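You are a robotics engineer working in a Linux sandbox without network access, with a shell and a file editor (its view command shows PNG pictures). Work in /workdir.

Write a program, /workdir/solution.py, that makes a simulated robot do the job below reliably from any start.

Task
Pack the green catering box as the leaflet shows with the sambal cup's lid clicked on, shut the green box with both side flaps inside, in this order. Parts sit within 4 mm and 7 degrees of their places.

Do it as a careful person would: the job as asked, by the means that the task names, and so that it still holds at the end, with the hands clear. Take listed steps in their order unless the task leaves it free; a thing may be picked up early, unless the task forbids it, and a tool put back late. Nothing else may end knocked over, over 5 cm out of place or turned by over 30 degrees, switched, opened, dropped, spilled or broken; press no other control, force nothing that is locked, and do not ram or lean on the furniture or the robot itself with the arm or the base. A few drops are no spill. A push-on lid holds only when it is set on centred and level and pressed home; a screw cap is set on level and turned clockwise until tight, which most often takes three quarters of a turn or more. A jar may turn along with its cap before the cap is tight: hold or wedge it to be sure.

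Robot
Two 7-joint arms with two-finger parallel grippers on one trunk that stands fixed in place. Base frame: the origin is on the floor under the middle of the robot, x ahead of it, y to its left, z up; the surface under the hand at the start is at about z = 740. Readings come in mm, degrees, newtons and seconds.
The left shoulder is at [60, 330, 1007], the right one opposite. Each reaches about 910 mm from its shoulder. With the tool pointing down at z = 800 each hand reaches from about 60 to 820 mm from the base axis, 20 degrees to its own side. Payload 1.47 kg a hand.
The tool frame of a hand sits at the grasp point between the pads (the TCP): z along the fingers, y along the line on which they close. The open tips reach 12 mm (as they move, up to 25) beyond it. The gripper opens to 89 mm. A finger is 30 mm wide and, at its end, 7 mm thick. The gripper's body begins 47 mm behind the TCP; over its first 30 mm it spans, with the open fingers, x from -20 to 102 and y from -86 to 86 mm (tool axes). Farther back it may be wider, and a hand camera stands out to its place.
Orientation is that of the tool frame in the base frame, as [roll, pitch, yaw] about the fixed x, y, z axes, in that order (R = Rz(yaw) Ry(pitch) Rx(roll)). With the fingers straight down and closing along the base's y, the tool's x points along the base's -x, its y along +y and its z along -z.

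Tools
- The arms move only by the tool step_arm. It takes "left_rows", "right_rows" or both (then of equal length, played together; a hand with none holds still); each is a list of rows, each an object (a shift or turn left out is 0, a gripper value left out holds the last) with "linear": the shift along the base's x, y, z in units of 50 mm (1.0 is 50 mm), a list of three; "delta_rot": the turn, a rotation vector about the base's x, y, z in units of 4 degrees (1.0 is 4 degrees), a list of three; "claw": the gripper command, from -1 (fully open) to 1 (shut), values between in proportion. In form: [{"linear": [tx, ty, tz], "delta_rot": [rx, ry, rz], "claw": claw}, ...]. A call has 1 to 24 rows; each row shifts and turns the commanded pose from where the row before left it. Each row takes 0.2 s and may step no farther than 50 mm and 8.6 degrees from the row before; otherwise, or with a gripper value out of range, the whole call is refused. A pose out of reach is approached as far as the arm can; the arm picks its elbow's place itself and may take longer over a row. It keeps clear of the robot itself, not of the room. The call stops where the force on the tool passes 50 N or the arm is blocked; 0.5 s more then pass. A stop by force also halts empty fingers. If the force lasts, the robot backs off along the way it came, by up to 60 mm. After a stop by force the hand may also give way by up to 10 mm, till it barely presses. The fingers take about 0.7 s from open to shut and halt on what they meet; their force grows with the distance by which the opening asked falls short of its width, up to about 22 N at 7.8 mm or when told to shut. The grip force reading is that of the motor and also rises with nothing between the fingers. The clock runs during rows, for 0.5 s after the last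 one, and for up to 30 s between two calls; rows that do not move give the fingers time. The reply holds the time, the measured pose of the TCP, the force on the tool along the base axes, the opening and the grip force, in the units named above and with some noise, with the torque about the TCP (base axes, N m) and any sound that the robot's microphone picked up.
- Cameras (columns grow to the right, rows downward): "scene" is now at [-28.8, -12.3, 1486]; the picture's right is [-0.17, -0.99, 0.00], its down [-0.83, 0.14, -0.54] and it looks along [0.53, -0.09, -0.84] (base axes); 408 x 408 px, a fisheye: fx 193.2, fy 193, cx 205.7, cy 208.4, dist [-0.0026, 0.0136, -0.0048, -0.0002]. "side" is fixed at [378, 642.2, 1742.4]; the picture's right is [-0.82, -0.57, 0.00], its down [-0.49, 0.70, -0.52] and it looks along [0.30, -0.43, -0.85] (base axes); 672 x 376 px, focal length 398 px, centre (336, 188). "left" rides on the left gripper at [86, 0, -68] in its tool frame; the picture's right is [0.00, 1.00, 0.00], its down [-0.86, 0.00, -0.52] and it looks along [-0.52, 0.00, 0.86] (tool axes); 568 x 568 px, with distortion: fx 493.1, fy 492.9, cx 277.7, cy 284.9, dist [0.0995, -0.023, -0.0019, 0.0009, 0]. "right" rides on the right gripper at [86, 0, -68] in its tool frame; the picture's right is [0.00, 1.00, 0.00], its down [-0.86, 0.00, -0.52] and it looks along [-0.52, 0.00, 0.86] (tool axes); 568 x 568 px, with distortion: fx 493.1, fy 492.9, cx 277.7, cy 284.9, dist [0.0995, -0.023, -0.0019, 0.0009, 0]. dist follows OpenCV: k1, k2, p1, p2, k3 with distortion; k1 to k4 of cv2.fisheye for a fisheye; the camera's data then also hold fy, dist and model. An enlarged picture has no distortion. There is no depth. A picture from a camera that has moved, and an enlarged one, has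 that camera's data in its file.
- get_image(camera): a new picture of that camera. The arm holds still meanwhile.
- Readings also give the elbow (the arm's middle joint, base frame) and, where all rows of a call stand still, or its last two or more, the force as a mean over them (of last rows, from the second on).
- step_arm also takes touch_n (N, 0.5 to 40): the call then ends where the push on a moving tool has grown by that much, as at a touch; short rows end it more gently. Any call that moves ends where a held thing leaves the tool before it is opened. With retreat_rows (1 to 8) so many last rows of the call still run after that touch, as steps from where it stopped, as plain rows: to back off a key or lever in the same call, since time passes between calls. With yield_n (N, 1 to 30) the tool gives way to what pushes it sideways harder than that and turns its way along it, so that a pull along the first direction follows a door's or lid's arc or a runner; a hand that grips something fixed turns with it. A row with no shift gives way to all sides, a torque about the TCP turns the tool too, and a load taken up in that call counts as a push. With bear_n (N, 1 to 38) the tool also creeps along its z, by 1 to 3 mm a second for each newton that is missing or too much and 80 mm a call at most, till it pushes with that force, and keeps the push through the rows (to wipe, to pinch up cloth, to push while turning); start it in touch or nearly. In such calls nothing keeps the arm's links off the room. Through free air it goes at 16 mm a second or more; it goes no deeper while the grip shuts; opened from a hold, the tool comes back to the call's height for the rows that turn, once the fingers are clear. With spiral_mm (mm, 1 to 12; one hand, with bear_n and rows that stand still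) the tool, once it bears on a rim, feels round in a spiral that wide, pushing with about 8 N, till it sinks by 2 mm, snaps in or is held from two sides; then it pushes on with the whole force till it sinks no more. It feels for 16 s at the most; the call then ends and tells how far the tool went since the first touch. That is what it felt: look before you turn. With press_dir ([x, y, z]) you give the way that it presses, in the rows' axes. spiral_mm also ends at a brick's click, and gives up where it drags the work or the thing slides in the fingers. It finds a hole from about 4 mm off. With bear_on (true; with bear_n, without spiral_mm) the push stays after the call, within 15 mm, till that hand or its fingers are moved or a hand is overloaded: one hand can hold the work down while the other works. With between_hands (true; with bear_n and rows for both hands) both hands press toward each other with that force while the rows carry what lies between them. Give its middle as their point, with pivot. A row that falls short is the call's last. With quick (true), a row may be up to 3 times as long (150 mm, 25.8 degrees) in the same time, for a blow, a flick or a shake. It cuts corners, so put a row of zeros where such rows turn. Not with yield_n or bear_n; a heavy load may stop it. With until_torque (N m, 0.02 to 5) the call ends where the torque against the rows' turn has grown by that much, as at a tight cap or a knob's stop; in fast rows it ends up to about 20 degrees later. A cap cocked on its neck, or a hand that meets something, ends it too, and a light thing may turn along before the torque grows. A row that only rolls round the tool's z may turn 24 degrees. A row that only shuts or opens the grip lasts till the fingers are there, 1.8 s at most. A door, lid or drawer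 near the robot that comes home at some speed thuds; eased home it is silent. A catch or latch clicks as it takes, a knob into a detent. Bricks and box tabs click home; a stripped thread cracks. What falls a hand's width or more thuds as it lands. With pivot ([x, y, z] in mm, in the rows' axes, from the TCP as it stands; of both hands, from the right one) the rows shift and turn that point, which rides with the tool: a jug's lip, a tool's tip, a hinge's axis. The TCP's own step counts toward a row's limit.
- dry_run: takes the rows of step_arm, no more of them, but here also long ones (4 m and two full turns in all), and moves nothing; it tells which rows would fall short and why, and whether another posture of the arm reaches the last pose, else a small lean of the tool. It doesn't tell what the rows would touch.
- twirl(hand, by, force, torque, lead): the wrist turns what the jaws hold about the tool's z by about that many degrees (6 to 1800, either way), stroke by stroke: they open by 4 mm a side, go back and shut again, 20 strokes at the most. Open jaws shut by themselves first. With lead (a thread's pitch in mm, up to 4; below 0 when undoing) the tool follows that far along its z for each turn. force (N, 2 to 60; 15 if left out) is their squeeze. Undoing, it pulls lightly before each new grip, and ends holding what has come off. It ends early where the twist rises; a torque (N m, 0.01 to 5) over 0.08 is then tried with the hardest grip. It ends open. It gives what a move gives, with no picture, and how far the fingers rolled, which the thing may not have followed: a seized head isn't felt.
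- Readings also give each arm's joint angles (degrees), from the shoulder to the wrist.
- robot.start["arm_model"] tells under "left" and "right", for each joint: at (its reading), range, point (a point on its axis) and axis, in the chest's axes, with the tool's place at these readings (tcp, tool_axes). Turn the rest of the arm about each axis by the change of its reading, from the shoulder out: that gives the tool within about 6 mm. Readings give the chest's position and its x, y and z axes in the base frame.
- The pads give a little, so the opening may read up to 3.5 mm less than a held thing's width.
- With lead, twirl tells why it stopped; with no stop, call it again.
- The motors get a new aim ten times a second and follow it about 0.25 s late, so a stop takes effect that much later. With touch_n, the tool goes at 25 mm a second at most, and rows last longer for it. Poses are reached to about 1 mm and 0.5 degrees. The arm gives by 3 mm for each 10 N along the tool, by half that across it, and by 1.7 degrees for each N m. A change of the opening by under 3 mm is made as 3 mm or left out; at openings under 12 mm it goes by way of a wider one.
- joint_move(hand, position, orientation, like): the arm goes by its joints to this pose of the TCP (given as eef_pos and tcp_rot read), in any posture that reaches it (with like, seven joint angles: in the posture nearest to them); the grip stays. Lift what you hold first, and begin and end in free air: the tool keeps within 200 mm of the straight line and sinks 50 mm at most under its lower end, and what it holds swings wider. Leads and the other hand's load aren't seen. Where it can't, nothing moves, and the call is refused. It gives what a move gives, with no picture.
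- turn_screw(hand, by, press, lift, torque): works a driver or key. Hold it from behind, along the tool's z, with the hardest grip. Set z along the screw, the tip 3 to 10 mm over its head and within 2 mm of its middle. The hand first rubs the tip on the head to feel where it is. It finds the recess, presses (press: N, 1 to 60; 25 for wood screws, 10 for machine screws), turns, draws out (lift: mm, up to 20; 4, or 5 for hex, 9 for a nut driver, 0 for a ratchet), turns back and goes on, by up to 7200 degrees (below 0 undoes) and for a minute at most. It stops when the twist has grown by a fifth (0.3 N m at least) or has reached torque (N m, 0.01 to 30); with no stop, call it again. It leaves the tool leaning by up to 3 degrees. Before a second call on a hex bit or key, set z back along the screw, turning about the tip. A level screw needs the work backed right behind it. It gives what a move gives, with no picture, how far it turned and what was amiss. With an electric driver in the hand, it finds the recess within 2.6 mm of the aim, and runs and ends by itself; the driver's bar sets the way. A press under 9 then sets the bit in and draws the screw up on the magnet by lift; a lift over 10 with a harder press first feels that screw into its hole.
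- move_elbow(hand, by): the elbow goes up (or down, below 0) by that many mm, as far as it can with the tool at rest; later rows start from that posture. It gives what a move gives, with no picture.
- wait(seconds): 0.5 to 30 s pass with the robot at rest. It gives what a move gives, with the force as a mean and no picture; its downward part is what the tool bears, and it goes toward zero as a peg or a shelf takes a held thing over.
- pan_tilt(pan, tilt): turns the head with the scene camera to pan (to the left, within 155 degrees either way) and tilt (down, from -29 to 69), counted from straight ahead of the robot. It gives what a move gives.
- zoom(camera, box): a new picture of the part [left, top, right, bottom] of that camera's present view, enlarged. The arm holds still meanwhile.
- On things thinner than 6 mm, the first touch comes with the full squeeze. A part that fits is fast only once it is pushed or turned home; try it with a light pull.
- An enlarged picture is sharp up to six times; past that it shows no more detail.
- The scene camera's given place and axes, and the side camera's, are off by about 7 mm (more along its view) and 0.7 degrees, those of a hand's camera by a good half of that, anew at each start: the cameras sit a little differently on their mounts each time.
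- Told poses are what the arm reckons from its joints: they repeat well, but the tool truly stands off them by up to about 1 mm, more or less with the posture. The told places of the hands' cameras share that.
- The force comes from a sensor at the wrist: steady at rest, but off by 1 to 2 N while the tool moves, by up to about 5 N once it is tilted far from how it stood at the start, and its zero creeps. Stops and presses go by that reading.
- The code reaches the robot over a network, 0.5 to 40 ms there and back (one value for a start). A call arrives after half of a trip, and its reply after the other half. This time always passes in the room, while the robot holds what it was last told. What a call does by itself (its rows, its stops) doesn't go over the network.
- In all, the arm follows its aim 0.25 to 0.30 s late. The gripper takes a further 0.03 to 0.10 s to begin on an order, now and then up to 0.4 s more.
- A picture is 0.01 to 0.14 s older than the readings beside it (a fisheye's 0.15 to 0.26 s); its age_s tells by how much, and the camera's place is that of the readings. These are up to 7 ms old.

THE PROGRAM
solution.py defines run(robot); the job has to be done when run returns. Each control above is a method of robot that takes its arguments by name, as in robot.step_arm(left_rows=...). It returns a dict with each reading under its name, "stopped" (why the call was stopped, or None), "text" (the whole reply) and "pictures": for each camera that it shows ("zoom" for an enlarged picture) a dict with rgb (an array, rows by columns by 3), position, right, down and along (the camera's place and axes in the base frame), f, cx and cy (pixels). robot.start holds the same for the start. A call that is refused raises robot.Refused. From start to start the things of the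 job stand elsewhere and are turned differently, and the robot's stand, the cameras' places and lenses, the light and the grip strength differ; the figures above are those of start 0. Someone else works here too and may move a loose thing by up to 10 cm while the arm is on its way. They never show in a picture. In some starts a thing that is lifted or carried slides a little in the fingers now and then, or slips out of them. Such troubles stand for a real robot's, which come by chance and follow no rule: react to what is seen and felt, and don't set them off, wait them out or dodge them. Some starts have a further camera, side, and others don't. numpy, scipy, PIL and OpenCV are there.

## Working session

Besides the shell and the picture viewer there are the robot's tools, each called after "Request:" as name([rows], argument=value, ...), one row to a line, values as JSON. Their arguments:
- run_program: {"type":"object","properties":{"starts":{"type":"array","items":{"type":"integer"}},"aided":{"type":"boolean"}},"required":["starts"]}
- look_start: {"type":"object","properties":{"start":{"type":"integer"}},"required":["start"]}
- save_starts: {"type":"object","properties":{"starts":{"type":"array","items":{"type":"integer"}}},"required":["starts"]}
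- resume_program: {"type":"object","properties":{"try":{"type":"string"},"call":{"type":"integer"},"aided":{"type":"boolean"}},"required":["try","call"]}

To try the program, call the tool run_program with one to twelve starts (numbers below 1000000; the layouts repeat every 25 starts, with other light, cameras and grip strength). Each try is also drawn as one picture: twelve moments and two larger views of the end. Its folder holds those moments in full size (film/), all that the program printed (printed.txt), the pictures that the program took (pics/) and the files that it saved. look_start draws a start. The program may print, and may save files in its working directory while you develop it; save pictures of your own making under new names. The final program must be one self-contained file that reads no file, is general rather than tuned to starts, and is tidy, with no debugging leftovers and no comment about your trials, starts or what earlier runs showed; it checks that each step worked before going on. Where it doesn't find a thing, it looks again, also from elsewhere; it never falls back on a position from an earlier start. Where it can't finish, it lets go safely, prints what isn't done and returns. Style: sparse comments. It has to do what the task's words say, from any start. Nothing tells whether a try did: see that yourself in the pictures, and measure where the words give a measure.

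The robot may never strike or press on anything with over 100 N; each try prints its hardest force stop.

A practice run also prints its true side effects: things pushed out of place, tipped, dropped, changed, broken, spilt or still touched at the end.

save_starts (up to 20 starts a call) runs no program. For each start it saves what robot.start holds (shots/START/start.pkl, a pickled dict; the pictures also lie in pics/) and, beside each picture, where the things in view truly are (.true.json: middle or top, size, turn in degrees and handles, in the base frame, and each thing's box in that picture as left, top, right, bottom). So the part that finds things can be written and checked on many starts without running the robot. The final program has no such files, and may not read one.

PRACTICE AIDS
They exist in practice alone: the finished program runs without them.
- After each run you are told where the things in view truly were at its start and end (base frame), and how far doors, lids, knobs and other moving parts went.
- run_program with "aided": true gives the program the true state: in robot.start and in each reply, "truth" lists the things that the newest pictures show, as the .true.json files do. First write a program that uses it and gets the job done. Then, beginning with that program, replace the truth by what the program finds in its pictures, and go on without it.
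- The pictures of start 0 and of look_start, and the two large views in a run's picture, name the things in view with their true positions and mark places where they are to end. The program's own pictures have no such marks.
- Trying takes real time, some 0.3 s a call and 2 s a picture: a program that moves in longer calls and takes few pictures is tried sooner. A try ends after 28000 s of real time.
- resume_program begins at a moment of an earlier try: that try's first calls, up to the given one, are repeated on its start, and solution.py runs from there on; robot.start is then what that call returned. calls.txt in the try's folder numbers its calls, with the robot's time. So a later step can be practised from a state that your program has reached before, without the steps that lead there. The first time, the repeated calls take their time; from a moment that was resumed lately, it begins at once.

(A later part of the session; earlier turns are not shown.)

```bash
cd /workdir; ls; wc -l src/*.py; cat dev.sh mk.sh; cat dev/wrap.py | head -120
```

```text
__pycache__
data
dev
dev.sh
m_side0.png
m_side12.png
m_side24.png
mk.sh
mo.py
mont.py
pics
runs
shots
solution.py
src
src_040
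src_045
src_048
src_057
src_060
src_062
src_063
src_065
start0
summ.py
summ.txt
t.png
t1.png
   181 src/a_geom.py
   165 src/b_arm.py
   202 src/c_things.py
   253 src/d_sight.py
   242 src/e_eyes.py
   361 src/f_plan.py
   787 src/g_job.py
  2191 total
#!/bin/bash
cd /workdir; cat src/*.py dev/wrap.py "$@" > solution.py; python3 -m py_compile solution.py
#!/bin/bash
cd /workdir; cat "$@" > solution.py; python3 -m py_compile solution.py


# ================= dev only
import pickle, time as _time, traceback
np.set_printoptions(precision=1, suppress=True, linewidth=200)
SHORT={'green catering box':'box','divided liner':'liner','paper rice parcel':'rice','fried drumstick':'drumstick','sambal cup':'cup','sambal cup lid':'cap','fried tofu':'tofu','fried tempeh':'tempeh','baby cucumber':'cucumber'}
BEGAN=_time.time(); WALL=[2100]
TRACE=open('trace.txt','w'); TR={}; HELD=set(); LOG=open('log.txt','w'); SHOTS=[]; J=[None]; NC=[0]; CTX=[]
def log(*a): print(f"[{NC[0]} {J[0].rig.state['time']:.0f}]",*a,file=LOG,flush=True)
def tpose(n):
    t=TR[n]; return shift(*t['centre'][:2],t['centre'][2]-t['size'][2]/2)@rz(t['yaw'])
def terr(n,P):
    if n not in TR or P is None: return ''
    T=tpose(n); per=360 if n in('box','liner','drumstick') else 180
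    d=apply(P,(0,0,TR[n]['size'][2]/2))-TR[n]['centre']; d=d@level(P)[:3,:3]
    return f"err {d} "+('' if n in ROUND else f"{(yaw_of(P)-yaw_of(T)+per/2)%per-per/2:.1f}")
KNOWN={'stopped','text','time','chest position','chest axes','head pan, tilt','truth','arm_model','pictures'}|{h+'_'+k for h in('left','right') for k in('eef_pos','tcp_rot','contact_force','mean force','ft_torque','grip_width','finger_force','joint angles','elbow')}|{'taken'}|{h+" joints allow a turn about the tool's z of" for h in('left','right')}; SAID=set()
def joints(): return ' '.join(a.name[0]+str(a.read('joint angles').round().astype(int).tolist()).replace(' ','') for a in J[0].arms)
_call=Rig.call
def call(self,tool,**k):
    if _time.time()-BEGAN>WALL[0]: raise RuntimeError('wall time is up')
    t0=self.state['time']; r=_call(self,tool,**k); NC[0]+=1
    if tool!='get_image':
        hs=[a for a in self.arms if a.name+'_rows' in k or k.get('hand')==a.name]
        print(NC[0],'/'.join(CTX[-2:]),tool[:5],max([len(k.get(a.name+'_rows',[])) for a in self.arms]),f"{r['time']-t0:.1f}s",*[f"{a.name[0]} {a.pose[:3,3].round(1)} {a.read('joint angles').round().astype(int).tolist()} w{a.width} g{a.read('finger_force')} F{a.force}" for a in hs],file=TRACE,flush=True)
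    for t in r.get('truth') or []:
        n=SHORT.get(t['name'],t['name']); o=TR.get(n)
        if o and n in SIZE and n not in HELD and not any(a.load and a.load.name==n for a in self.arms) and norm(np.subtract(t['centre'],o['centre']))>8: log('  MOVED',n,o['centre'],'->',t['centre'],t['yaw'],t['tilt'],'/'.join(CTX))
        if n in HELD and not any(a.load and a.load.name==n for a in self.arms): HELD.discard(n)
        TR[n]=t
    HELD.update(a.load.name for a in self.arms if a.load)
    if r.get('stopped'): log('STOP',tool,r['stopped'][:200],joints())
    extra=set(r)-KNOWN
    lines=[l for l in r['text'].split('\n') if l and l.split(':')[0] not in KNOWN and not l.startswith('stopped')]
    for l in lines:
        key=''.join(c for c in l if not c.isdigit())[:40]
        if key not in SAID or 'sound' in l or 'hear' in l: SAID.add(key); log('TEXT',tool,l[:260])
    return r
Rig.call=call
_snap=Eyes.snap
def snap(self,arm):
    v=_snap(self,arm); v.index=len(SHOTS)
    pic=dict(v.picture); pic['rgb']=cv2.imencode('.png',np.asarray(pic['rgb']))[1]
    SHOTS.append(dict(tool=v.tool.copy(),hand=arm.name,pic=pic,width=arm.width,truth=dict(TR),at=dict(self.scene.at),load=arm.load and tuple(arm.load[:2]),near=v.near,hinges=self.scene.hinges.copy(),ctx=list(CTX),call=NC[0],mount=arm.mount,grey=arm.grey,packed=self.scene.contents()))
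    if arm.load and arm.load.name in TR: log('  held',v.index,terr(arm.load.name,v.tool@arm.load.pose),'tilt',TR[arm.load.name].get('tilt'),arm.width,arm.read('finger_force'),'J3',arm.read('joint angles')[2])
    return v
Eyes.snap=snap
_fit=Eyes.fit
def fit(self,name,views,guess,*a,**k):
    f=_fit(self,name,views,guess,*a,**k)
    if not CTX or CTX[-1] not in('search','locate','hollow_up'): log('  fit',name,[v.index for v in views],f'{f.agreement:.2f} moved {apart(f.pose,guess):.1f}',terr(name,f.pose),f.hinges if name=='box' else '')
    return f
Eyes.fit=fit
def traced(cls,fn,after=None,quiet=False):
    f=getattr(cls,fn)
    def g(self,*a,**k):
        CTX.append(fn); t=_time.process_time()
        if not quiet: log(fn,*[x if isinstance(x,str) else x.name for x in a if isinstance(x,(str,Arm))])
        try: r=f(self,*a,**k)
        except Trouble as e: log('TROUBLE in',fn,e); raise
        finally: CTX.pop()
        if after: after(self,r,*a)
        return r
    setattr(cls,fn,g)
traced(Eyes,'search',lambda s,r,n,v,*a:log('  search',n,len(v),f'{r[0][0]:.2f}',terr(n,r[0].pose)) if 'locate' not in CTX else 0,True)
traced(Eyes,'calibrate',lambda s,r,*a:log('  mounts',*[np.r_[(inv(m.told_mount)@m.mount)[:3,3],10*turn_between(m.told_mount,m.mount)] for m in s.rig.arms],terr('box',s.scene.at.get('box'))))
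def desc(G): return f"{round(bearing(G[:3,1])+90)%360}/{np.degrees(np.arcsin(G[2,0])):.0f}"
traced(Job,'take',lambda s,r,n,w:log('  took',w.arm.name,desc(w.grasp),f'cost {w.cost:.0f} width {w.arm.width} force {w.arm.read("finger_force")}'))
traced(Eyes,'locate',lambda s,r,n,v,p:log('  LOCATE',n,[w.index for w in v],f'{r.agreement:.2f}',r.pose is not None and f"tilt {tilt_of(r.pose):.0f} true {TR.get(n,{}).get('tilt')} err {middle(n,r.pose)-TR.get(n,{}).get('centre',0)} in {s.scene.after(n,r.pose).inside(n)}"),True)
traced(Eyes,'hollow_up',lambda s,r,*a:log('  HOLLOW',np.array(r)*100,TR.get('cap',{}).get('tilt')),True)
_plan=rescue_plan
def rescue_plan(arms,scene,name,detour=True):
    t=_time.process_time(); r=_plan(arms,scene,name,detour)
    if detour:
        pickle.dump(dict(scene=vars(scene),start=START,wall=arms[0].rig.wall,name=name),open(f'rescue_{NC[0]}.pkl','wb'))
        log('  RESCUE',name,f'{_time.process_time()-t:.0f}s',r and f"{r[0].arm.name} cost {r[0].cost:.0f} pick {desc(scene.at[name]@r[0].grasp)} place {desc(r[1]@r[0].grasp)} tilt {tilt_of(r[1]):.0f} at {r[1][:3,3]} w {r[0].grip.width:.0f}/{r[0].grip.approach:.0f} out {r[0].out}")
    return r
traced(Job,'tucked',lambda s,r:log('  tucked',r))
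for fn in ('survey','rescue','unload','bring','put','hunt','set_aside','set_box','shut','inspect','nudge','slide','click','press_cap','look_round_box','unfork','recover','tuck_in','press_lid','bend_lid','turn_over','lower','drag_box','uncover'): traced(Job,fn)
def result(n):
    if n not in TR or 'box' not in TR: return '?'
    B=tpose('box'); want=Scene(); want.at['box']=B; want.at['liner']=want.target('liner'); want.at['cup']=want.target('cup'); W=want.target(n); per=360 if n in('liner','drumstick') else 180
    return f"{n[:4]}{apply(inv(W),TR[n]['centre'])-(0,0,TR[n]['size'][2]/2)}"+('' if n in ROUND else f"{(TR[n]['yaw']-yaw_of(B)+per/2)%per-per/2:.0f}")
def packed(s,r,n):
    log('  ALL',*[result(m) for m in s.scene.contents()])
    log('  RESULT',result(n),'believed',s.scene.error(n),joints()); pickle.dump(dict(wall=s.rig.wall,at=s.scene.at,trodden=s.scene.trodden,hinges=s.scene.hinges,clicked=s.scene.clicked,dishes=s.scene.dishes,mounts=[(a.mount,a.told_mount,a.grey) for a in s.arms],start=START),open(f'state_{NC[0]}.pkl','wb'))
traced(Job,'pack',packed)
_grip=Arm.grip
def peek(arm,tag):
    n=arm.load.name; J[0].eyes.snap(arm)
    if n in TR and n!='box': log('  '+tag,result(n),'tilt',TR[n]['tilt'],'box',TR['box']['centre'],TR['box']['yaw'],result('liner'),'lid',TR.get('box lid',{}).get('now'),'hand',arm.name[0],desc(inv(arm.load.pose)))
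def grip(self,w):
    let=self.load and TR and CTX and CTX[-1]=='put'
    if let: peek(self,'BEFORE')
    r=_grip(self,w)
    if let: J[0].rig.call('wait',seconds=0.5); peek(self,'AFTER')
    if w<55 and w!=GRIP['box'].approach and w not in(18,44,40) and CTX and CTX[-1] in ('take','tuck_in','press_lid'): log('  grip',w,self.width,self.read('finger_force'))
    return r
Arm.grip=grip
_creep=Job.creep
def creep(self,arm,depth,idle,done,*a):
    z=arm.pose[:3,3]; n=NC[0]; r=_creep(self,arm,depth,idle,done,*a); log('  creep',depth,r,NC[0]-n,arm.pose[:3,3]-z,arm.force-idle,self.rig.heard[-30:]); return r
Job.creep=creep
_check=Job.check_load
def check_load(self,arm,view=None):
    if not arm.load: return
    n=arm.load.name; P=arm.pose@arm.load.pose; O=arm.load.origin
    try: return _check(self,arm,view)
    except Trouble:
        J[0].rig.call('wait',seconds=1); J[0].rig.call('get_image',camera='scene'); J[0].eyes.snap(arm); t=TR.get(n,{})
        log('  SLIP',n,CTX,'from',O[:3,3],'at',P[:3,3],'lies',t.get('centre'),t.get('yaw'),'tilt',t.get('tilt'),t.get('foot_top_z'),'box',self.scene.at.get('box',np.eye(4))[:2,3]); raise
Job.check_load=check_load
_swing=Arm.swing
def swing(self,pose,like):
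    q=self.read('joint angles'); r=_swing(self,pose,like)
    if np.abs(self.read('joint angles')-like).max()>25: log('  POSTURE',self.name,q.round(),'like',like.round(),'got',self.read('joint angles').round(),pose[:3,3].round())
    return r
Arm.swing=swing
_travel=Job.travel
def travel(self,arm,*goals,**k):
```

```bash
cd /workdir; cat src/g_job.py
```

```text
# ---------------------------------------------------------------- the job

SEEN = 0.5
HOLLOW_SEEN = 0.14
TRIES = 8
PATIENCE = 4500
SLIPPED = 'left the tool'
NEAR_VIEWS = slice(2, 6)


class Job:
    def __init__(self, robot):
        self.rig, self.scene = Rig(robot), Scene()
        self.arms, self.eyes = self.rig.arms, Eyes(self.rig, self.scene)
        self.overview, self.lost = [], []

    # ------------------------------------------------------------ getting about

    def obstacles(self, arm):
        return self.scene.obstacles() + carried(arm.other.pose, hand_blocks(OPEN) + arm.other.burden)

    def follow(self, paths, **options):
        """Plays the arms' paths. Where a load is said to have slipped but is still there, it goes on."""
        while True:
            stopped = self.rig.play({arm: np.array([arm.pose, *poses]) for arm, poses in paths.items()}, **options)
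            if not stopped or SLIPPED not in stopped:
                return stopped
            for arm in paths:
                self.check_load(arm)
            row = np.argmin(sum(np.array([apart(pose, arm.pose) + 4 * norm(turn_between(pose, arm.pose)) for pose in poses])
                                for arm, poses in paths.items()))
            paths = {arm: poses[row:] for arm, poses in paths.items()}

    def step(self, arm, *stops, step=40.0, **options):
        self.unhindered(self.follow({arm: arm.path([arm.pose, *stops], step)[1:]}, **options))

    def unhindered(self, stopped):
        if stopped:
            raise Trouble(stopped)

    def settle(self, arm, goal):
        for _ in range(3):
            if apart(arm.pose, goal) > 0.45:
                self.step(arm, goal)

    def swing(self, arm, goal):
        self.unhindered(arm.swing(goal, arm.solve(goal)[0][0]))

    def straighten(self, arm):
        """Turns the elbow back upright, in steps so small that the tool stays where it is."""
        pose, joints = arm.pose, arm.read('joint angles')[None]
        for swivel in np.linspace(joints[0, 2], 0, int(abs(joints[0, 2]) + 17) // 13)[1:]:
            joints[0, 2] = swivel
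            joints = arm.converge(joints, pose[None], 10)[0]
            if arm.swing(pose, joints[0]):
                self.check_load(arm)

    def lead(self, arm, *stops):
        """Goes through the stops in straight lines, with the elbow kept up."""
        poses = arm.path([arm.pose, *stops], 28 if arm.load else 40)[1:]
        while len(poses):
            self.straighten(arm)
            rows = arm.steady_rows(poses)
            self.unhindered(self.follow({arm: poses[:rows]}))
            poses = poses[rows:]
        self.straighten(arm)

    def travel(self, arm, *goals, alone=True):
        """Goes to the first of the goals that can be reached: with a load low and level, without one by the joints."""
        if alone:
            self.park(arm.other)
        obstacles, body = self.obstacles(arm), hand_blocks(arm.width) + arm.burden
        for (margin, spare), goal in itertools.product(((10, 0), (4, -4)), np.array(goals)[arm.solve(goals)[1]][:4]):
            if not arm.load and can_swing(arm, goal, obstacles):
                return self.swing(arm, goal)
            stops = route(arm, arm.pose, goal, body, obstacles, self.scene.at.get('box', shift(450)) if arm.load else None, margin, spare)
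            if stops and arm.load:
                return self.lead(arm, *stops)
            while stops:
                k = next((k for k in reversed(range(len(stops))) if can_swing(arm, stops[k], obstacles)), None)
                self.lead(arm, stops[0]) if k is None else self.swing(arm, stops[k])
                stops = stops[(k or 0) + 1:]
            if stops is not None:
                return None
        if arm.load or not alone or apart(arm.pose, arm.rest) < 20:
            if arm.pose[2, 3] > TABLE + 330 or not arm.solve(raised(arm.pose, 40), -25)[1][0]:
                raise Trouble(f'the {arm.name} hand has no free way')
            self.step(arm, raised(arm.pose, 40), step=20, touch_n=5)
            return self.travel(arm, *goals, alone=alone)
        self.park(arm)
        return self.travel(arm, *goals)

    def park(self, arm):
        if apart(arm.pose, arm.rest) > 20:
            self.travel(arm, arm.rest, alone=False)

    def back_off(self, arm):
        height = TABLE + HOVER + 45 - arm.pose[2, 3]
        if height > 5:
            self.step(arm, raised(arm.pose, height), step=20)

    def creep(self, arm, depth, idle, done, steps=25):
        """Goes down by depth a step, or up, without dragging sideways, until done(force) holds."""
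        start = arm.pose
        for _ in range(steps):
            force = arm.force - idle
            if done(force[2]):
                return True
            self.step(arm, shift(*0.1 * force[:2], arm.pose[2, 3] - start[2, 3] - depth) @ start)
        return False

    # ------------------------------------------------------------ looking

    def middle(self, name):
        return middle(name, self.scene.at[name])

    def look(self, arm, point, distance=300, slant=0, turn=0, screens=()):
        """A picture of a point from about that side, past the screens if that can be done."""
        tries = itertools.product((0, 50, 110), (0, 8, -8, 16, -16, 26, -26, -45), (0, 25, -25, 50, -50, 80, -80))
        poses = np.array([viewpoint(point, distance + d, arm.azimuth(point) + turn + t, slant + s)
                          for d, s, t in sorted(tries, key=lambda k: k[0] / 4 + 2 * abs(k[1]) + abs(k[2]) / 3)])
        obstacles = self.scene.obstacles()
        poses = [pose for pose in poses[arm.solve(poses, SPARE, obstacles)[1]] if clearance(carried(pose, hand_blocks(OPEN)), obstacles, 40) > 30]
        if not poses:
            raise OutOfSight(f'the {arm.name} camera cannot get there')
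        self.travel(arm, *sorted(poses, key=lambda pose: hidden(screens, np.array([point]), (pose @ MOUNT)[:3, 3])[0]))
        if arm.width < OPEN - 5:
            arm.grip(OPEN)
        return self.eyes.snap(arm)

    def survey(self):
        """Looks over the table, the far side first: that draws the elbows in, away from the wall."""
        left, right = self.arms
        views = self.overview = []
        stations = [(arm, viewpoint([x, arm.side * y, TABLE], 500, 0, slant))
                    for x, y, slant in ((690, 280, 3), (590, 280, 12), (420, 250, 0)) for arm in self.arms]
        for arm, pose in stations + [(left, viewpoint([450, 0, TABLE], 500, -30)), (right, viewpoint([720, 0, TABLE], 480, 25, 5))]:
            if len(views) >= len(stations):
                self.swing(arm.other, arm.other.rest)
            self.swing(arm, pose)
            views.append(self.eyes.snap(arm))
        self.eyes.balance(views)
        self.eyes.calibrate(views[NEAR_VIEWS], {})
        for _ in range(2):
            for name in THINGS:
                if name not in self.scene.at:
                    self.accept(name, self.eyes.search(name, views)[0], 0.6)
            self.eyes.calibrate(views[NEAR_VIEWS], {name: views for name in self.scene.at if name != 'rice'})
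        for name in THINGS:
            if name not in self.scene.at:
                self.hunt(name, np.array([560, 0, TABLE]))
        self.scene.dishes = [block((-72, 72), (-72, 72), (-4, 8), self.scene.at[name]) for name in FOODS]
        self.rig.wall = min(NEAREST_WALL, *(pose[1, 3] - 110 for pose in self.scene.at.values()))

    def free_arm(self, point):
        """The empty hand that is best placed to look at a point."""
        return min(self.arms, key=lambda arm: 1e4 * bool(arm.load) - arm.side * point[1] + 0.15 * norm(arm.pose[:3, 3] - point))

    def hunt(self, name, around):
        """Looks for a thing from ever more places, beginning at around."""
        spots = [np.array([x, y, TABLE]) for x in (400, 570, 740) for y in range(-450, 451, 180)]
        spots.sort(key=lambda spot: norm(spot - around))
        views, allowed, best = [], np.ones(GRID.shape[:2], bool), NO_FIT
        screens = carried(self.scene.at['box'], self.scene.shape('box')) if name != 'box' and 'box' in self.scene.at else []
        for spot, slant in [(around, 25), (around, 0)] + list(zip(spots, itertools.cycle((0, 25)))):
            with contextlib.suppress(Trouble):
                views.append(self.look(self.free_arm(spot), [*spot[:2], TABLE + 15], 420, slant, 0, screens))
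            if len(views) < 2:
                continue
            near = norm(GRID - around[:2]) < 90 * len(views)
            fit = self.eyes.search(name, views, [np.eye(4)] + LYING.get(name, []) * (name == 'cup'), allowed=allowed & near)[0]
            if fit.agreement > 0.2 or len(views) == 2:
                point = middle(name, fit.pose) if fit.agreement > 0.2 else around
                allowed &= norm(GRID - point[:2]) > 25
                best = max(best, self.examine(name, point, screens), key=lambda fit: fit.agreement)
            if self.accept(name, best, 0.65 - 0.01 * len(views), hinges=name == 'box'):
                return
        raise Trouble(f'the {name} was not found')

    def examine(self, name, point, screens):
        """Looks closely, from several sides, at what may be the thing."""
        arm, views = self.free_arm(point), []
        for slant, turn in ((35, -80), (38, 0), (35, 80), (0, 0)):
            with contextlib.suppress(Trouble):
                views.append(self.look(arm, point, 460 if name == 'box' else 240 + SIZE[name][0] / 2, slant, turn, screens))
        fit = self.eyes.locate_box(views, point) if name == 'box' else self.eyes.locate(name, views, point)
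        if fit.agreement < 0.4:
            return fit
        if name == 'cap' and max(self.eyes.hollow_up(views, fit.pose), default=0) > HOLLOW_SEEN:
            return fit._replace(pose=fit.pose @ shift(z=10) @ ry(180))
        return fit._replace(pose=self.eyes.top_side(name, views, fit.pose))

    def accept(self, name, fit, enough=SEEN, hinges=False):
        if fit.agreement > enough:
            self.scene.move(name, fit.pose)
            self.scene.hinges = fit.hinges if hinges else self.scene.hinges
            self.lost = [other for other in self.lost if other != name]
        return fit.agreement > enough

    def update(self, name, views, *bounds, enough=SEEN):
        """Corrects the belief about a thing; False if the views do not show it there."""
        return self.accept(name, self.eyes.fit(name, views, self.scene.at[name], *bounds), enough)

    def miss(self, name, complaint='is not where it was'):
        self.lost.append(name)
        return Trouble(f'the {name} {complaint}')

    def register(self, view):
        """Brings the box and all that is in it into line with a near view."""
        return self.accept('box', self.eyes.fit('box', [view], self.scene.at['box'], NEARBY, riders=self.scene.contents()), 0.35)

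    def look_into_box(self):
        point = self.middle('box') - (20, 0, 0)
        arm = min(self.arms, key=lambda arm: 1e4 * bool(arm.load) + norm(arm.pose[:3, 3] - point))
        return [self.look(arm, point, 280, slant, turn * arm.side) for slant, turn in ((20, -25), (0, 30))]

    def inspect(self):
        """Takes stock of the box and of what is in it."""
        views, at = self.look_into_box(), self.scene.at
        if not self.update('box', views):
            raise self.miss('box')
        for view in views:
            view.tool = at['box'] @ inv(self.eyes.fit('box', [view], at['box'], NEARBY).pose) @ view.tool
        contents = self.scene.contents()
        for name in contents:
            if name == 'liner' and len(contents) > 1:
                self.update(name, views, NEARBY, (8 if len(contents) == 2 else 5, 5, 3, 3), enough=0.3)
            elif not (name == 'cup' and self.scene.capped or self.update(name, views)):
                self.lost.append(name)

    def look_round_box(self):
        """Finds how the box stands and how far its lid and flaps are turned."""
        first = self.free_arm(self.middle('box'))
        views = [self.look(arm, self.middle('box'), 380, 0, turn) for arm in (first, first.other) for turn in (-70, 0, 70)]
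        if not self.accept('box', self.eyes.fit_box(views, self.scene.at['box']), hinges=True):
            raise self.miss('box')
        return views

    # ------------------------------------------------------------ handling

    def check_load(self, arm, view=None):
        """Makes sure that what a hand should hold is still in it."""
        if not arm.load:
            return
        name, pose = arm.load.name, arm.pose @ arm.load.pose
        if name not in FOODS:
            held = arm.width > (arm.load.way.grip.width + 2 * arm.load.way.grip.squeeze) / 3
        elif name == 'tofu' and arm.read('finger_force') < 0.8:
            held = self.eyes.fit(name, [view or self.eyes.snap(arm)], pose, BETWEEN_PADS, axes=arm.pose).agreement > 0.2
        else:
            held = arm.read('finger_force') >= 0.8
        if not held:
            arm.load = None
            self.scene.fallen.add(name)
            self.scene.move(name, raised(level(pose), TABLE - pose[2, 3]))
            if self.scene.inside(name) and apart(self.scene.at[name], self.scene.target(name)) < 35:
                self.scene.move(name, self.scene.target(name))
            raise self.miss(name, 'slipped out of the fingers')

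    def close_on(self, arm, name, grip):
        """Shuts the fingers on a thing, on food no harder than it needs; False if it is not between them."""
        arm.grip(grip.squeeze)
        if name not in FOODS:
            return (grip.width + 2 * grip.squeeze) / 3 < arm.width < grip.width + 3
        for rung in range(5):  # the fingers may overshoot by 3 mm, which breaks tofu that is already squeezed
            force = arm.read('finger_force')
            self.rig.call('wait', seconds=0.5)
            if (force + arm.read('finger_force')) / 2 > (0.8 if name == 'tofu' and rung else 2):
                return abs(arm.width - grip.width) < 5
            if arm.width < grip.width - 3:
                break
            arm.grip(arm.width - 2)
        return False

    def take(self, name, way):
        """Grips a thing where it lies."""
        arm, hold, at = way.arm, way.turn @ way.grasp, self.scene.at
        inside, before = self.scene.inside(name), at[name]

        def see(views):
            if inside:
                self.register(views[0])
            if not self.update(name, views, enough=0.35 if name in self.scene.fallen else SEEN) or apart(before, at[name]) > 10:
                raise self.miss(name)

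        views = []
        with contextlib.suppress(OutOfSight):
            if not inside:
                slant = 25 if tilt_of(at[name] @ hold) < 165 else 0
                views.append(self.look(arm, self.middle(name), 400 if name == 'box' else 300, slant, 0, self.scene.blocks(name)))
                see(views)
                if name in TOPS and name not in self.scene.fallen and self.eyes.patterns.get(name) is None:
                    self.eyes.patterns[name] = self.eyes.pattern(name, views[0], at[name])
< truncated lines 296-473 >
...me) and can_pick(self.arms, scene, name))
                           or self.drag_box(lambda scene: righting(self.arms, scene, name)))
        if drawn:
            self.hunt(name, self.middle(name))
        return drawn

    def drag_box(self, wanted):
        plan = drag_plan(self.arms, self.scene, wanted)
        if plan:
            (way, spot), arm = plan, plan[0].arm
            self.take('box', way)
            hold, self.scene.at['box'], arm.load = arm.load.pose, arm.load.origin, None
            try:
                self.step(arm, spot @ inv(hold), step=6)
            finally:
                self.scene.move('box', shift(*(arm.pose @ hold)[:2, 3], TABLE) @ rz(yaw_of(arm.pose @ hold)))
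                arm.grip(way.grip.approach)
                self.back_off(arm)
            self.look_round_box()
        return bool(plan)

    def turn_over(self, name, first, passed, second, spot):
        """One hand holds the thing out, and the other takes it from the far side and sets it down."""
        giver, taker = first.arm, second.arm
        self.take(name, first)
        self.lift(giver)
        for pose in passed:
            self.travel(giver, hover(pose, first.grasp))
        self.check_load(giver)
        goal = giver.pose @ giver.load.pose @ second.grasp
        taker.grip(second.grip.approach)
        self.travel(taker, goal @ shift(z=-70), alone=False)
        try:
            self.step(taker, goal, step=10, touch_n=5)
            if not self.close_on(taker, name, second.grip):
                raise Trouble(f'the {name} did not go from hand to hand')
            giver.load, taker.load = None, giver.load._replace(pose=inv(second.grasp), origin=spot, way=second)
        finally:
            empty = taker if giver.load else giver
            empty.grip(second.grip.approach)
            self.step(empty, empty.pose @ shift(z=-70), step=20)
        self.bring(taker, spot)
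        self.put(taker, spot)

    def nudge(self, name):
        """Takes a thing that is nearly in its place, and shifts it there."""
        ways = transfers(self.arms, self.scene, name, self.scene.target(name), 1)
        if ways:
            self.take(name, ways[0])
            self.settle(ways[0].arm, raised(self.aim(ways[0].arm, None), 1.5))
            self.put(ways[0].arm)
        return bool(ways)

    def rest_fingers(self, name):
        """Brings the shut fingers down to just above a thing in the box. Returns the arm, if one can."""
        way = finger_rest(self.arms, self.scene, name)
        if not way:
            return None
        arm, pose = way
        arm.grip(0)
        self.travel(arm, raised(pose, TABLE + HOVER + 10 - pose[2, 3] + tip(0)))
        if not self.follow({arm: arm.path([arm.pose, raised(pose, 5)], 10)[1:]}, touch_n=2):
            self.settle(arm, raised(pose, 5))
        return arm

    def lift_fingers(self, arm):
        self.step(arm, raised(arm.pose, 6), raised(arm.pose, 60), step=20)

    def slide(self, name):
        """Rests the shut fingers lightly on a thing in the box, and draws it to its place."""
        arm = self.rest_fingers(name)
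        if arm:
            if self.creep(arm, 0.9, arm.force, lambda force: force > (1.2 if name == 'tofu' else 2), 14):
                (offset, turn), centre = self.scene.remedy(name), shift(*self.middle(name))
                self.unhindered(self.follow({arm: [shift(*k * offset) @ centre @ rz(k * turn) @ inv(centre) @ arm.pose
                                                   for k in np.linspace(0, 1, 6)[1:]]}))
            self.lift_fingers(arm)
        return bool(arm)

    def press_cap(self):
        """Presses on the middle of a cap that lies on the cup but has not clicked."""
        arm = self.rest_fingers('cap')
        if arm:
            self.press_home(arm, arm.force, 30)
            self.lift_fingers(arm)

    def insist(self, action):
        """Repeats an action until it works, taking stock anew after each mishap."""
        for attempt in range(TRIES):
            try:
                if attempt:
                    self.recover()
                return action()
            except Trouble as trouble:
                if attempt == TRIES - 1 or self.rig.state['time'] > PATIENCE:
                    raise
                print(f'Trying again: {trouble}')

    def unload(self, arm):
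        """Puts a load back where it came from, or else sets it down on whatever lies below."""
        with contextlib.suppress(Trouble):
            if arm.load and arm.load.way.out is UP:
                self.bring(arm, arm.load.origin)
                self.put(arm, arm.load.origin)
        if arm.load:
            name, pose, grip = arm.load.name, arm.pose @ arm.load.pose, arm.load.way.grip
            self.follow({arm: arm.path([arm.pose, raised(arm.pose, TABLE - pose[2, 3])], 15)[1:]}, touch_n=3)
            self.scene.move(name, arm.pose @ arm.load.pose)
            self.lost.append(name)
            arm.grip(grip.approach)
            arm.load = None
            self.back_off(arm)

    def recover(self):
        for arm in self.arms:
            self.back_off(arm)
        for arm in self.arms:
            self.unload(arm)
        for name in sorted(set(self.lost), key=lambda name: (name != 'box', self.lost.index(name))):
            self.hunt(name, self.middle(name))
        if self.scene.contents() and self.scene.hinges[0] > 85 and max(self.scene.hinges[1:]) < 20:
            self.inspect()
        if self.lost:
            raise Trouble(f'the {self.lost[0]} is not where it was')

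    # ------------------------------------------------------------ the steps

    def set_box(self):
        """Stands the box where both hands can shut it."""
        choices = []
        for spot, in_way in itertools.islice(box_spots(self.arms, self.scene), 5):
            if spot is self.scene.at['box'] or transfers(self.arms, self.scene, 'box', spot, enough=1) or in_way:
                hard = 0 if in_way else hard_things(self.arms, self.scene, spot)
                choices.append((hard + 1.5 * len(in_way), len(choices), spot, in_way))
                if not hard:
                    break
        if not choices:
            raise Trouble('there is no room for the box')
        spot, in_way = min(choices)[2:]
        stays = spot is self.scene.at['box']
        for name in in_way:
            if not self.set_aside(name, reserved=box_room(spot, self.scene.hinges[0])):
                self.rescue(name)
                raise Trouble(f'the {name} is in the way of the box')
        if not stays:
            self.carry('box', spot)

    def measure_box(self):
        """Looks at the box from all round with both hands, which also tells better how their cameras sit."""
        lid, views = self.scene.hinges[0], self.look_round_box()
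        if self.scene.hinges[0] > lid + 6:
            self.set_box()
            views = self.look_round_box()
        still = [name for name in ('liner', 'cap', 'cup', 'tofu', 'drumstick')
                 if self.eyes.fit(name, self.overview, self.scene.at[name], NEARBY).agreement > SEEN]
        self.eyes.calibrate(views + self.overview[NEAR_VIEWS], {'box': views, **{name: self.overview for name in still}})

    def correct(self, name):
        """Sets right a thing that sits off its place in the box; False if there is nothing to be done."""
        shifted, turned = self.scene.error(name)
        if name == 'liner':
            return self.scene.contents() == [name] and (shifted > 1.6 or turned > 1.2) and self.nudge(name)
        if name in FOODS and turned > 4.5 and self.nudge(name):
            return True
        offset, turn = self.scene.remedy(name)
        return name != 'cup' and (norm(offset) > 1.7 or abs(turn) > 3.5) and self.slide(name)

    def pack(self, name):
        """Puts a thing in its place, and sees that all in the box sits well."""
        due = ORDER[:ORDER.index(name) + 1]
        for thing in due:
            if not self.scene.packed(thing):
                self.carry(thing)
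                self.inspect()
                if thing == 'cap' and self.scene.capped and not self.scene.clicked:
                    self.press_cap()
                    self.inspect()
        for attempt in range(4):
            for thing in due:
                if thing in self.lost or not self.scene.packed(thing):
                    raise Trouble(f'the {thing} is not in its place')
            if attempt == 3 or not [thing for thing in due if self.correct(thing)]:
                break
            self.inspect()

    def fold_flap(self, arm):
        """Straddles a flap with the fingers and turns it in."""
        scene, hinge = self.scene, 1 + (arm.side < 0)
        box, lid, fold = scene.at['box'], scene.hinges[0], scene.hinges[hinge]
        arm.grip(34)
        self.travel(arm, *(box @ fork(-arm.side, lid, fold, 34, back, out=out) for back, out in ((70, 0), (35, 45))), alone=False)
        fit = self.eyes.fit('box', [self.eyes.snap(arm)], box, NEARBY)
        if fit.shown > 0.15 and fit.agreement < 0.3:
            raise self.miss('box')
        self.step(arm, box @ fork(-arm.side, lid, fold, 34), step=20, touch_n=4)
        arm.grip(7)
        self.unhindered(self.follow({arm: [box @ fork(-arm.side, lid, f) for f in np.linspace(fold, FOLDED, 15)]}))
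        scene.hinges[hinge] = FOLDED

    def tuck_in(self):
        """Folds both flaps and lowers the lid until they are inside the box."""
        (left, right), box, lid = self.arms, self.scene.at['box'], self.scene.hinges[0]
        for arm in self.arms:
            self.park(arm)
        try:
            self.fold_flap(left)
            left.grip(12)
            self.step(left, box @ fork(-1, lid, FOLDED, 12, aside=4.25))
            self.fold_flap(right)
            idle = right.force
            right.grip(0)
            if right.read('finger_force') < 10:
                right.grip(12)
                right.grip(0)
            if right.width < 0.15 or not self.creep(right, 1, idle, lambda force: force > 5, 8):
                raise Trouble('the flap is not between the fingers')
            angle, lower = lid, 0.0
            for angles in np.linspace(lid, HALF_SHUT, 21)[1:].reshape(5, 4):  # the pinching hand keeps the box down on the table
                sunk = (box @ fork(1, angle, FOLDED))[2, 3] - right.pose[2, 3] + lower
                self.unhindered(self.follow({left: [box @ fork(-1, a, FOLDED, 12, aside=4.25) for a in angles],
                                             right: [raised(box, -sunk) @ fork(1, a, FOLDED) for a in angles]}))
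                self.scene.hinges[0] = angle = angles[-1]
                lower = np.clip((6 + idle[2] - right.force[2]) / 3, -1.5, 1.5)
        finally:
            self.unfork()

    def unfork(self):
        """Draws both hands off the flaps."""
        box, lid = self.scene.at['box'], self.scene.hinges[0]
        for arm in self.arms:
            if apart(arm.pose, arm.rest) > 20 and arm.width < 14:
                arm.grip(14)
        self.scene.hinges[1:] = np.minimum(self.scene.hinges[1:], 92 if lid < ALMOST_IN else SPRUNG)
        for arm in self.arms:
            if apart(arm.pose, arm.rest) > 20:
                clear = arm.pose @ shift(z=-80)
                self.step(arm, clear, *[box @ lid_frame(a) @ inv(box @ lid_frame(lid)) @ clear
                                        for a in np.linspace(lid, max(lid, 85), 3)[1:]], step=20)
                self.park(arm)

    def meet_lid(self, start, end):
        """Brings the shut fingers up to the lid; returns the arm and its way along the lid's arc."""
        box, fingers = self.scene.at['box'], pinch((0, 15.5 * np.sign(start - end), 0), 90, 0, 0)
        way = [box @ shift(*apply(lid_frame(a), (0, -125, 0))) @ fingers for a in np.linspace(start, end, 18)]
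        arm = max(self.arms[::-1], key=lambda arm: arm.solve(way, SPARE)[1].sum())
        arm.grip(0)
        self.travel(arm, way[0])
        return arm, way[1:]

    def bend_lid(self, angle):
        """Pushes the lid about upright; from behind a little too far, since it springs back."""
        lid = self.scene.hinges[0]
        arm, way = self.meet_lid(*((lid + 22, angle - 10) if lid > angle else (lid - 22, angle)))
        self.unhindered(self.follow({arm: way + way[:10:-1]}))
        self.scene.hinges[0] = angle
        self.step(arm, raised(arm.pose, 70))

    def press_lid(self):
        arm, way = self.meet_lid(70, 2)
        idle = arm.force
        self.unhindered(self.follow({arm: way}))
        self.creep(arm, 1.5, idle, lambda force: force > 3, 8)
        self.scene.hinges[:] = 0, 97, 97
        self.back_off(arm)

    def tucked(self):
        """Whether the lid is well down, and a look past each end of the box shows no flap outside."""
        box, lid = self.scene.at['box'], self.scene.hinges[0]
        for arm in self.arms if lid < ALMOST_IN else ():
            spots = apply(box @ flap_frame(-arm.side, lid, SPRUNG), corners((-20 * arm.side, -32 * arm.side), (-25, -45, -65), (0,)))
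            view = self.look(arm, spots.mean(0))
            eye = view.camera[:3, 3]
            clear = ~hidden(carried(box, box_blocks(lid, FOLDED, FOLDED)), 2 * spots - eye, eye)
            if (likeness('box', view.colour(view.project(spots)))[clear] > 0.5).sum() > 2:
                return False
        return lid < ALMOST_IN

    def shut(self):
        scene = self.scene
        self.look_round_box()
        if not can_fork(self.arms, scene.at['box'], LID_AT_REST) and scene.hinges[0] >= 85:
            self.drag_box(lambda then: True)
        lid = scene.hinges[0]
        if 55 < lid < 85 and not self.tucked() or lid > LID_AT_REST and not can_fork(self.arms, scene.at['box'], lid):
            self.bend_lid(100)
            self.look_round_box()
        if scene.hinges[0] >= 85:
            self.tuck_in()
            self.look_round_box()
        if not self.tucked():
            raise Trouble('the flaps are not both inside')
        self.press_lid()
        self.look_round_box()
        if scene.hinges[0] > 4:
            raise Trouble('the lid stands open')

    def withdraw(self):
        """Lets go of whatever is held, and takes both hands clear."""
        for action, arm in itertools.product((self.back_off, self.unload, self.park), self.arms):
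            with contextlib.suppress(Trouble):
                action(arm)


def run(robot):
    job = Job(robot)
    steps = {'find the things': job.survey, 'stand the box ready': job.set_box, 'measure the box': job.measure_box,
             **{f'pack the {name}': functools.partial(job.pack, name) for name in ORDER}, 'shut the box': job.shut}
    try:
        for title in list(steps):
            job.insist(steps[title])
            del steps[title]
        print('The box is packed and shut.')
    except Trouble as trouble:
        print(f'Giving up: {trouble}. Not done: {", ".join(steps)}.')
    job.withdraw()
```

```bash
cd /workdir; sed -n 294,476p src/g_job.py
```

```text
                if name in TOPS and name not in self.scene.fallen and self.eyes.patterns.get(name) is None:
                    self.eyes.patterns[name] = self.eyes.pattern(name, views[0], at[name])
        arm.grip(way.grip.approach)
        self.scene.failed.append(at[name] @ hold)
        self.travel(arm, hover(at[name], hold, way.out))
        see([self.eyes.snap(arm)] + (views if name == 'box' or tilt_of(at[name] @ hold) < 140 else []))
        goal = at[name] @ hold
        self.step(arm, shift(*45 * way.out) @ goal)
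        try:
            stopped = self.follow({arm: arm.path([arm.pose, goal], 10)[1:]}, touch_n=5)
            if apart(arm.pose, goal) > 7:
                raise Trouble(stopped or f'the fingers cannot get to the {name}')
            self.settle(arm, raised(goal, 2 if stopped else 0))
            fit = self.eyes.fit(name, [self.eyes.snap(arm)], at[name], NEARBY)
            if name not in ('box', 'liner') and fit.shown > 0.15 and fit.agreement < 0.25:
                raise self.miss(name)
            if not self.close_on(arm, name, way.grip):
                arm.grip(way.grip.approach)
                raise self.miss(name, 'is not between the fingers')
        except Trouble:
            self.lost.append(name)
            self.step(arm, hover(at[name], hold, way.out), step=20)
            raise
        self.scene.failed.pop()
        origin = at.pop(name) @ way.turn
        arm.load = Load(name, inv(arm.pose) @ origin, self.scene.shape(name), origin, way)

    def box_stands(self, watcher):
        """Whether the resting hand sees the box where it is believed to be."""
        view = self.eyes.snap(watcher)
        fit = self.eyes.fit('box', [view], self.scene.at['box'])
        return fit.agreement > SEEN and apart(fit.pose, self.scene.at['box']) < 8

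    def aim(self, arm, spot):
        """The tool's pose for letting go of the load: in its place, or else at a spot on the table."""
        name = arm.load.name
        return (self.scene.target(name) @ GRIP[name].drop if spot is None else raised(spot, 1)) @ inv(arm.load.pose)

    def sight(self, arm, spot, anew=True):
        """Looks at the load in the fingers, and past it at its place."""
        view, name, pose = self.eyes.snap(arm), arm.load.name, arm.load.pose
        self.check_load(arm, view)
        if name == 'cap' or name in FOODS:
            fit = self.eyes.fit(name, [view], view.tool @ pose, BETWEEN_PADS if name == 'cap' else ALONG_PADS, axes=view.tool)
            if fit.agreement > SEEN:
                arm.load = arm.load._replace(pose=inv(view.tool) @ fit.pose)
        if spot is None and anew and (name == 'liner' or not self.register(view)) and not self.box_stands(arm.other):
            raise self.miss('box')
        return view

    def lift(self, arm):
        grasp = inv(arm.load.pose)
        if arm.pose[2, 3] < hover(arm.load.origin, grasp)[2, 3]:
            aside = way_out(self.scene, arm)
            if aside is not None:
                self.step(arm, raised(arm.pose, 5), aside @ raised(arm.pose, 5), step=10)
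                arm.load = arm.load._replace(origin=aside @ arm.load.origin)
            self.step(arm, hover(arm.pose @ arm.load.pose, grasp, arm.load.way.out), step=20)
        self.check_load(arm)

    def bring(self, arm, spot):
        """Lifts the load and carries it to just above its goal."""
        self.lift(arm)
        name, above = arm.load.name, hover(self.aim(arm, spot) @ arm.load.pose, inv(arm.load.pose))
        capping = name == 'cap' and spot is None and not self.scene.clicked
        aside = [shift(*(-d * unit(above[:3, 0] * (1, 1, 0)))) @ above for d in (40, 25)]
        self.travel(arm, *(aside if capping and tilt_of(above) < 165 else []), above)
        view = self.sight(arm, spot)
        if capping and not self.update('cup', [view], NEARBY, enough=0.4):
            raise self.miss('cup')
        low = raised(self.aim(arm, spot), 20)
        self.step(arm, hover(low @ arm.load.pose, inv(arm.load.pose)), low, step=20)
        if name != 'liner' and spot is None:
            self.sight(arm, spot, not capping)
        self.settle(arm, raised(self.aim(arm, spot), 20))

    def put(self, arm, spot=None):
        """Sets the load down in its place, or else at a spot on the table, and lets go."""
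        name, grip, goal = arm.load.name, arm.load.way.grip, self.aim(arm, spot)
        if name == 'cap' and spot is None and not self.scene.clicked:
            self.click(arm, goal)
        else:
            self.lower(arm, goal, spot is None)
        self.scene.move(name, self.scene.target(name) if spot is None else spot)
        arm.grip(grip.release if spot is None else max(grip.approach, min(grip.release + 10, OPEN)))
        arm.load = None
        self.step(arm, arm.pose @ shift(z=-12), raised(arm.pose @ shift(z=-12), HOVER - 12), step=20)

    def lower(self, arm, goal, in_box):
        """Brings the load down to goal; where it lands on a divider, or a finger on the rim, it tries a little to the side."""
        across = unit(goal[:3, 1] * (1, 1, 0))
        inward = across * np.sign(across @ (self.scene.at['box'] - goal)[:3, 3]) if in_box else across
        stopped = None
        for aside, short in ((0, 4), (1.5, 4), (-1.5, 4), (3, 4), (0, 8)) if in_box else ((0, 20),):
            target = shift(*aside * inward) @ goal
            if stopped:
                self.step(arm, raised(arm.pose, 6), raised(target, arm.pose[2, 3] + 6 - goal[2, 3]))
            stopped = self.follow({arm: arm.path([arm.pose, target], 10)[1:]}, touch_n=5)
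            if apart(arm.pose, target) < short:
                return
        raise Trouble(stopped or f'the {arm.load.name} cannot be brought down there')

    def click(self, arm, goal):
        """Hooks the tilted cap over the cup's rim, draws the cup in under it, levels it and presses it home."""
        def held(frame, x, z, tilt=12):
            return frame @ shift(x + 20, 0, z) @ ry(tilt) @ shift(-20) @ inv(frame) @ goal

        def merit(frame):
            gap = room_for_hand(held(frame, 4.5, 1), arm.width, self.scene.obstacles('cup'))
            return 3 * min(gap, 2) + 50 * arm.solve(held(frame, 4.5, 1))[1][0] - frame[:2, 0] @ offset

        offset, seat = self.scene.remedy('cup')[0], shift(*(goal @ arm.load.pose)[:3, 3])
        frame = max((seat @ rz(bearing(goal[:3, 1]) + turn) for turn in (90, -90)), key=merit)
        self.step(arm, held(frame, 4.5, 14), held(frame, 4.5, 6), step=10)
        idle = arm.force
        if not self.creep(arm, 1, idle, lambda force: force > 1.2, 12):
            raise Trouble('the cap does not meet the cup')
        z = arm.pose[2, 3] - held(frame, 4.5, 0)[2, 3] + 1.5
        self.step(arm, held(frame, 4.5, z))
        self.unhindered(self.follow({arm: [held(frame, x, z) for x in np.linspace(4.5, -0.3, 5)[1:]]
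                                     + [held(frame, -0.3 - k / 2, z - k / 2, 12 - 12 * k) for k in np.linspace(0, 1, 6)]}))
        if arm.force[2] - idle[2] > 1.5:
            raise Trouble('the cap does not go over the rim')
        self.settle(arm, shift(*offset, z - 0.5) @ goal)
        self.press_home(arm, idle, 19)

    def press_home(self, arm, idle, most):
        self.rig.heard = ''
        self.creep(arm, 1.5, idle, lambda force: force > most or 'snap' in self.rig.heard)
        self.creep(arm, -2, idle, lambda force: force < 2.5)
        self.scene.clicked = 'snap' in self.rig.heard

    def plan(self, name, goal):
        if name in ('box', 'liner') or self.scene.stands(name):
            return best_transfer(self.arms, self.scene, name, goal) or best_transfer(self.arms, self.scene, name, goal, 3)
        return None

    def move(self, name, way, spot):
        self.take(name, way)
        self.bring(way.arm, spot)
        self.put(way.arm, spot)

    def carry(self, name, spot=None):
        """Takes a thing to its place, or else to a spot on the table; if need be, by way of other spots."""
        goal = self.scene.target(name) if spot is None else spot
        for _ in range(5):
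            way = self.plan(name, goal)
            if way:
                return self.move(name, way, spot)
            if not (self.set_aside(name, goal) or self.rescue(name) or self.uncover(name)):
                break
        raise self.miss(name, 'is out of reach')

    def set_aside(self, name, goal=None, reserved=()):
        """Puts a thing on a free spot, from where it can go to its goal; False if there is none."""
        found = []
        if name in ('box', 'liner') or self.scene.stands(name) and can_pick(self.arms, self.scene, name):
            for spot in side_spots(self.scene, name, reserved)[:150]:
                way = best_transfer(self.arms, self.scene, name, spot)
                onward = way and (goal is None or best_transfer(self.arms, self.scene.after(name, spot), name, goal))
                if onward:
                    found.append((way.cost + (goal is not None and onward.cost) + 2 * len(found), len(found), way, spot))
                    if min(found)[0] < 15 + 6 * len(found):
                        break
        if found:
            self.move(name, *min(found)[2:])
        return bool(found)

    def rescue(self, name):
        """Gets a thing that has tipped over, or lies in a tight place, upright onto the free table; False if it cannot."""
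        plan = righting(self.arms, self.scene, name)
        if plan:
            (self.move if len(plan) == 2 else self.turn_over)(name, *plan)
            self.hunt(name, self.middle(name))
        return bool(plan)

    def uncover(self, name):
        """Draws the box away from a thing that lies too close to it to be gripped; False if that is of no use."""
        close = name != 'box' and not self.scene.inside(name) and apart(self.scene.at[name], self.scene.at['box']) < 280
        drawn = close and (self.drag_box(lambda scene: scene.stands(name) and can_pick(self.arms, scene, name))
                           or self.drag_box(lambda scene: righting(self.arms, scene, name)))
        if drawn:
            self.hunt(name, self.middle(name))
```

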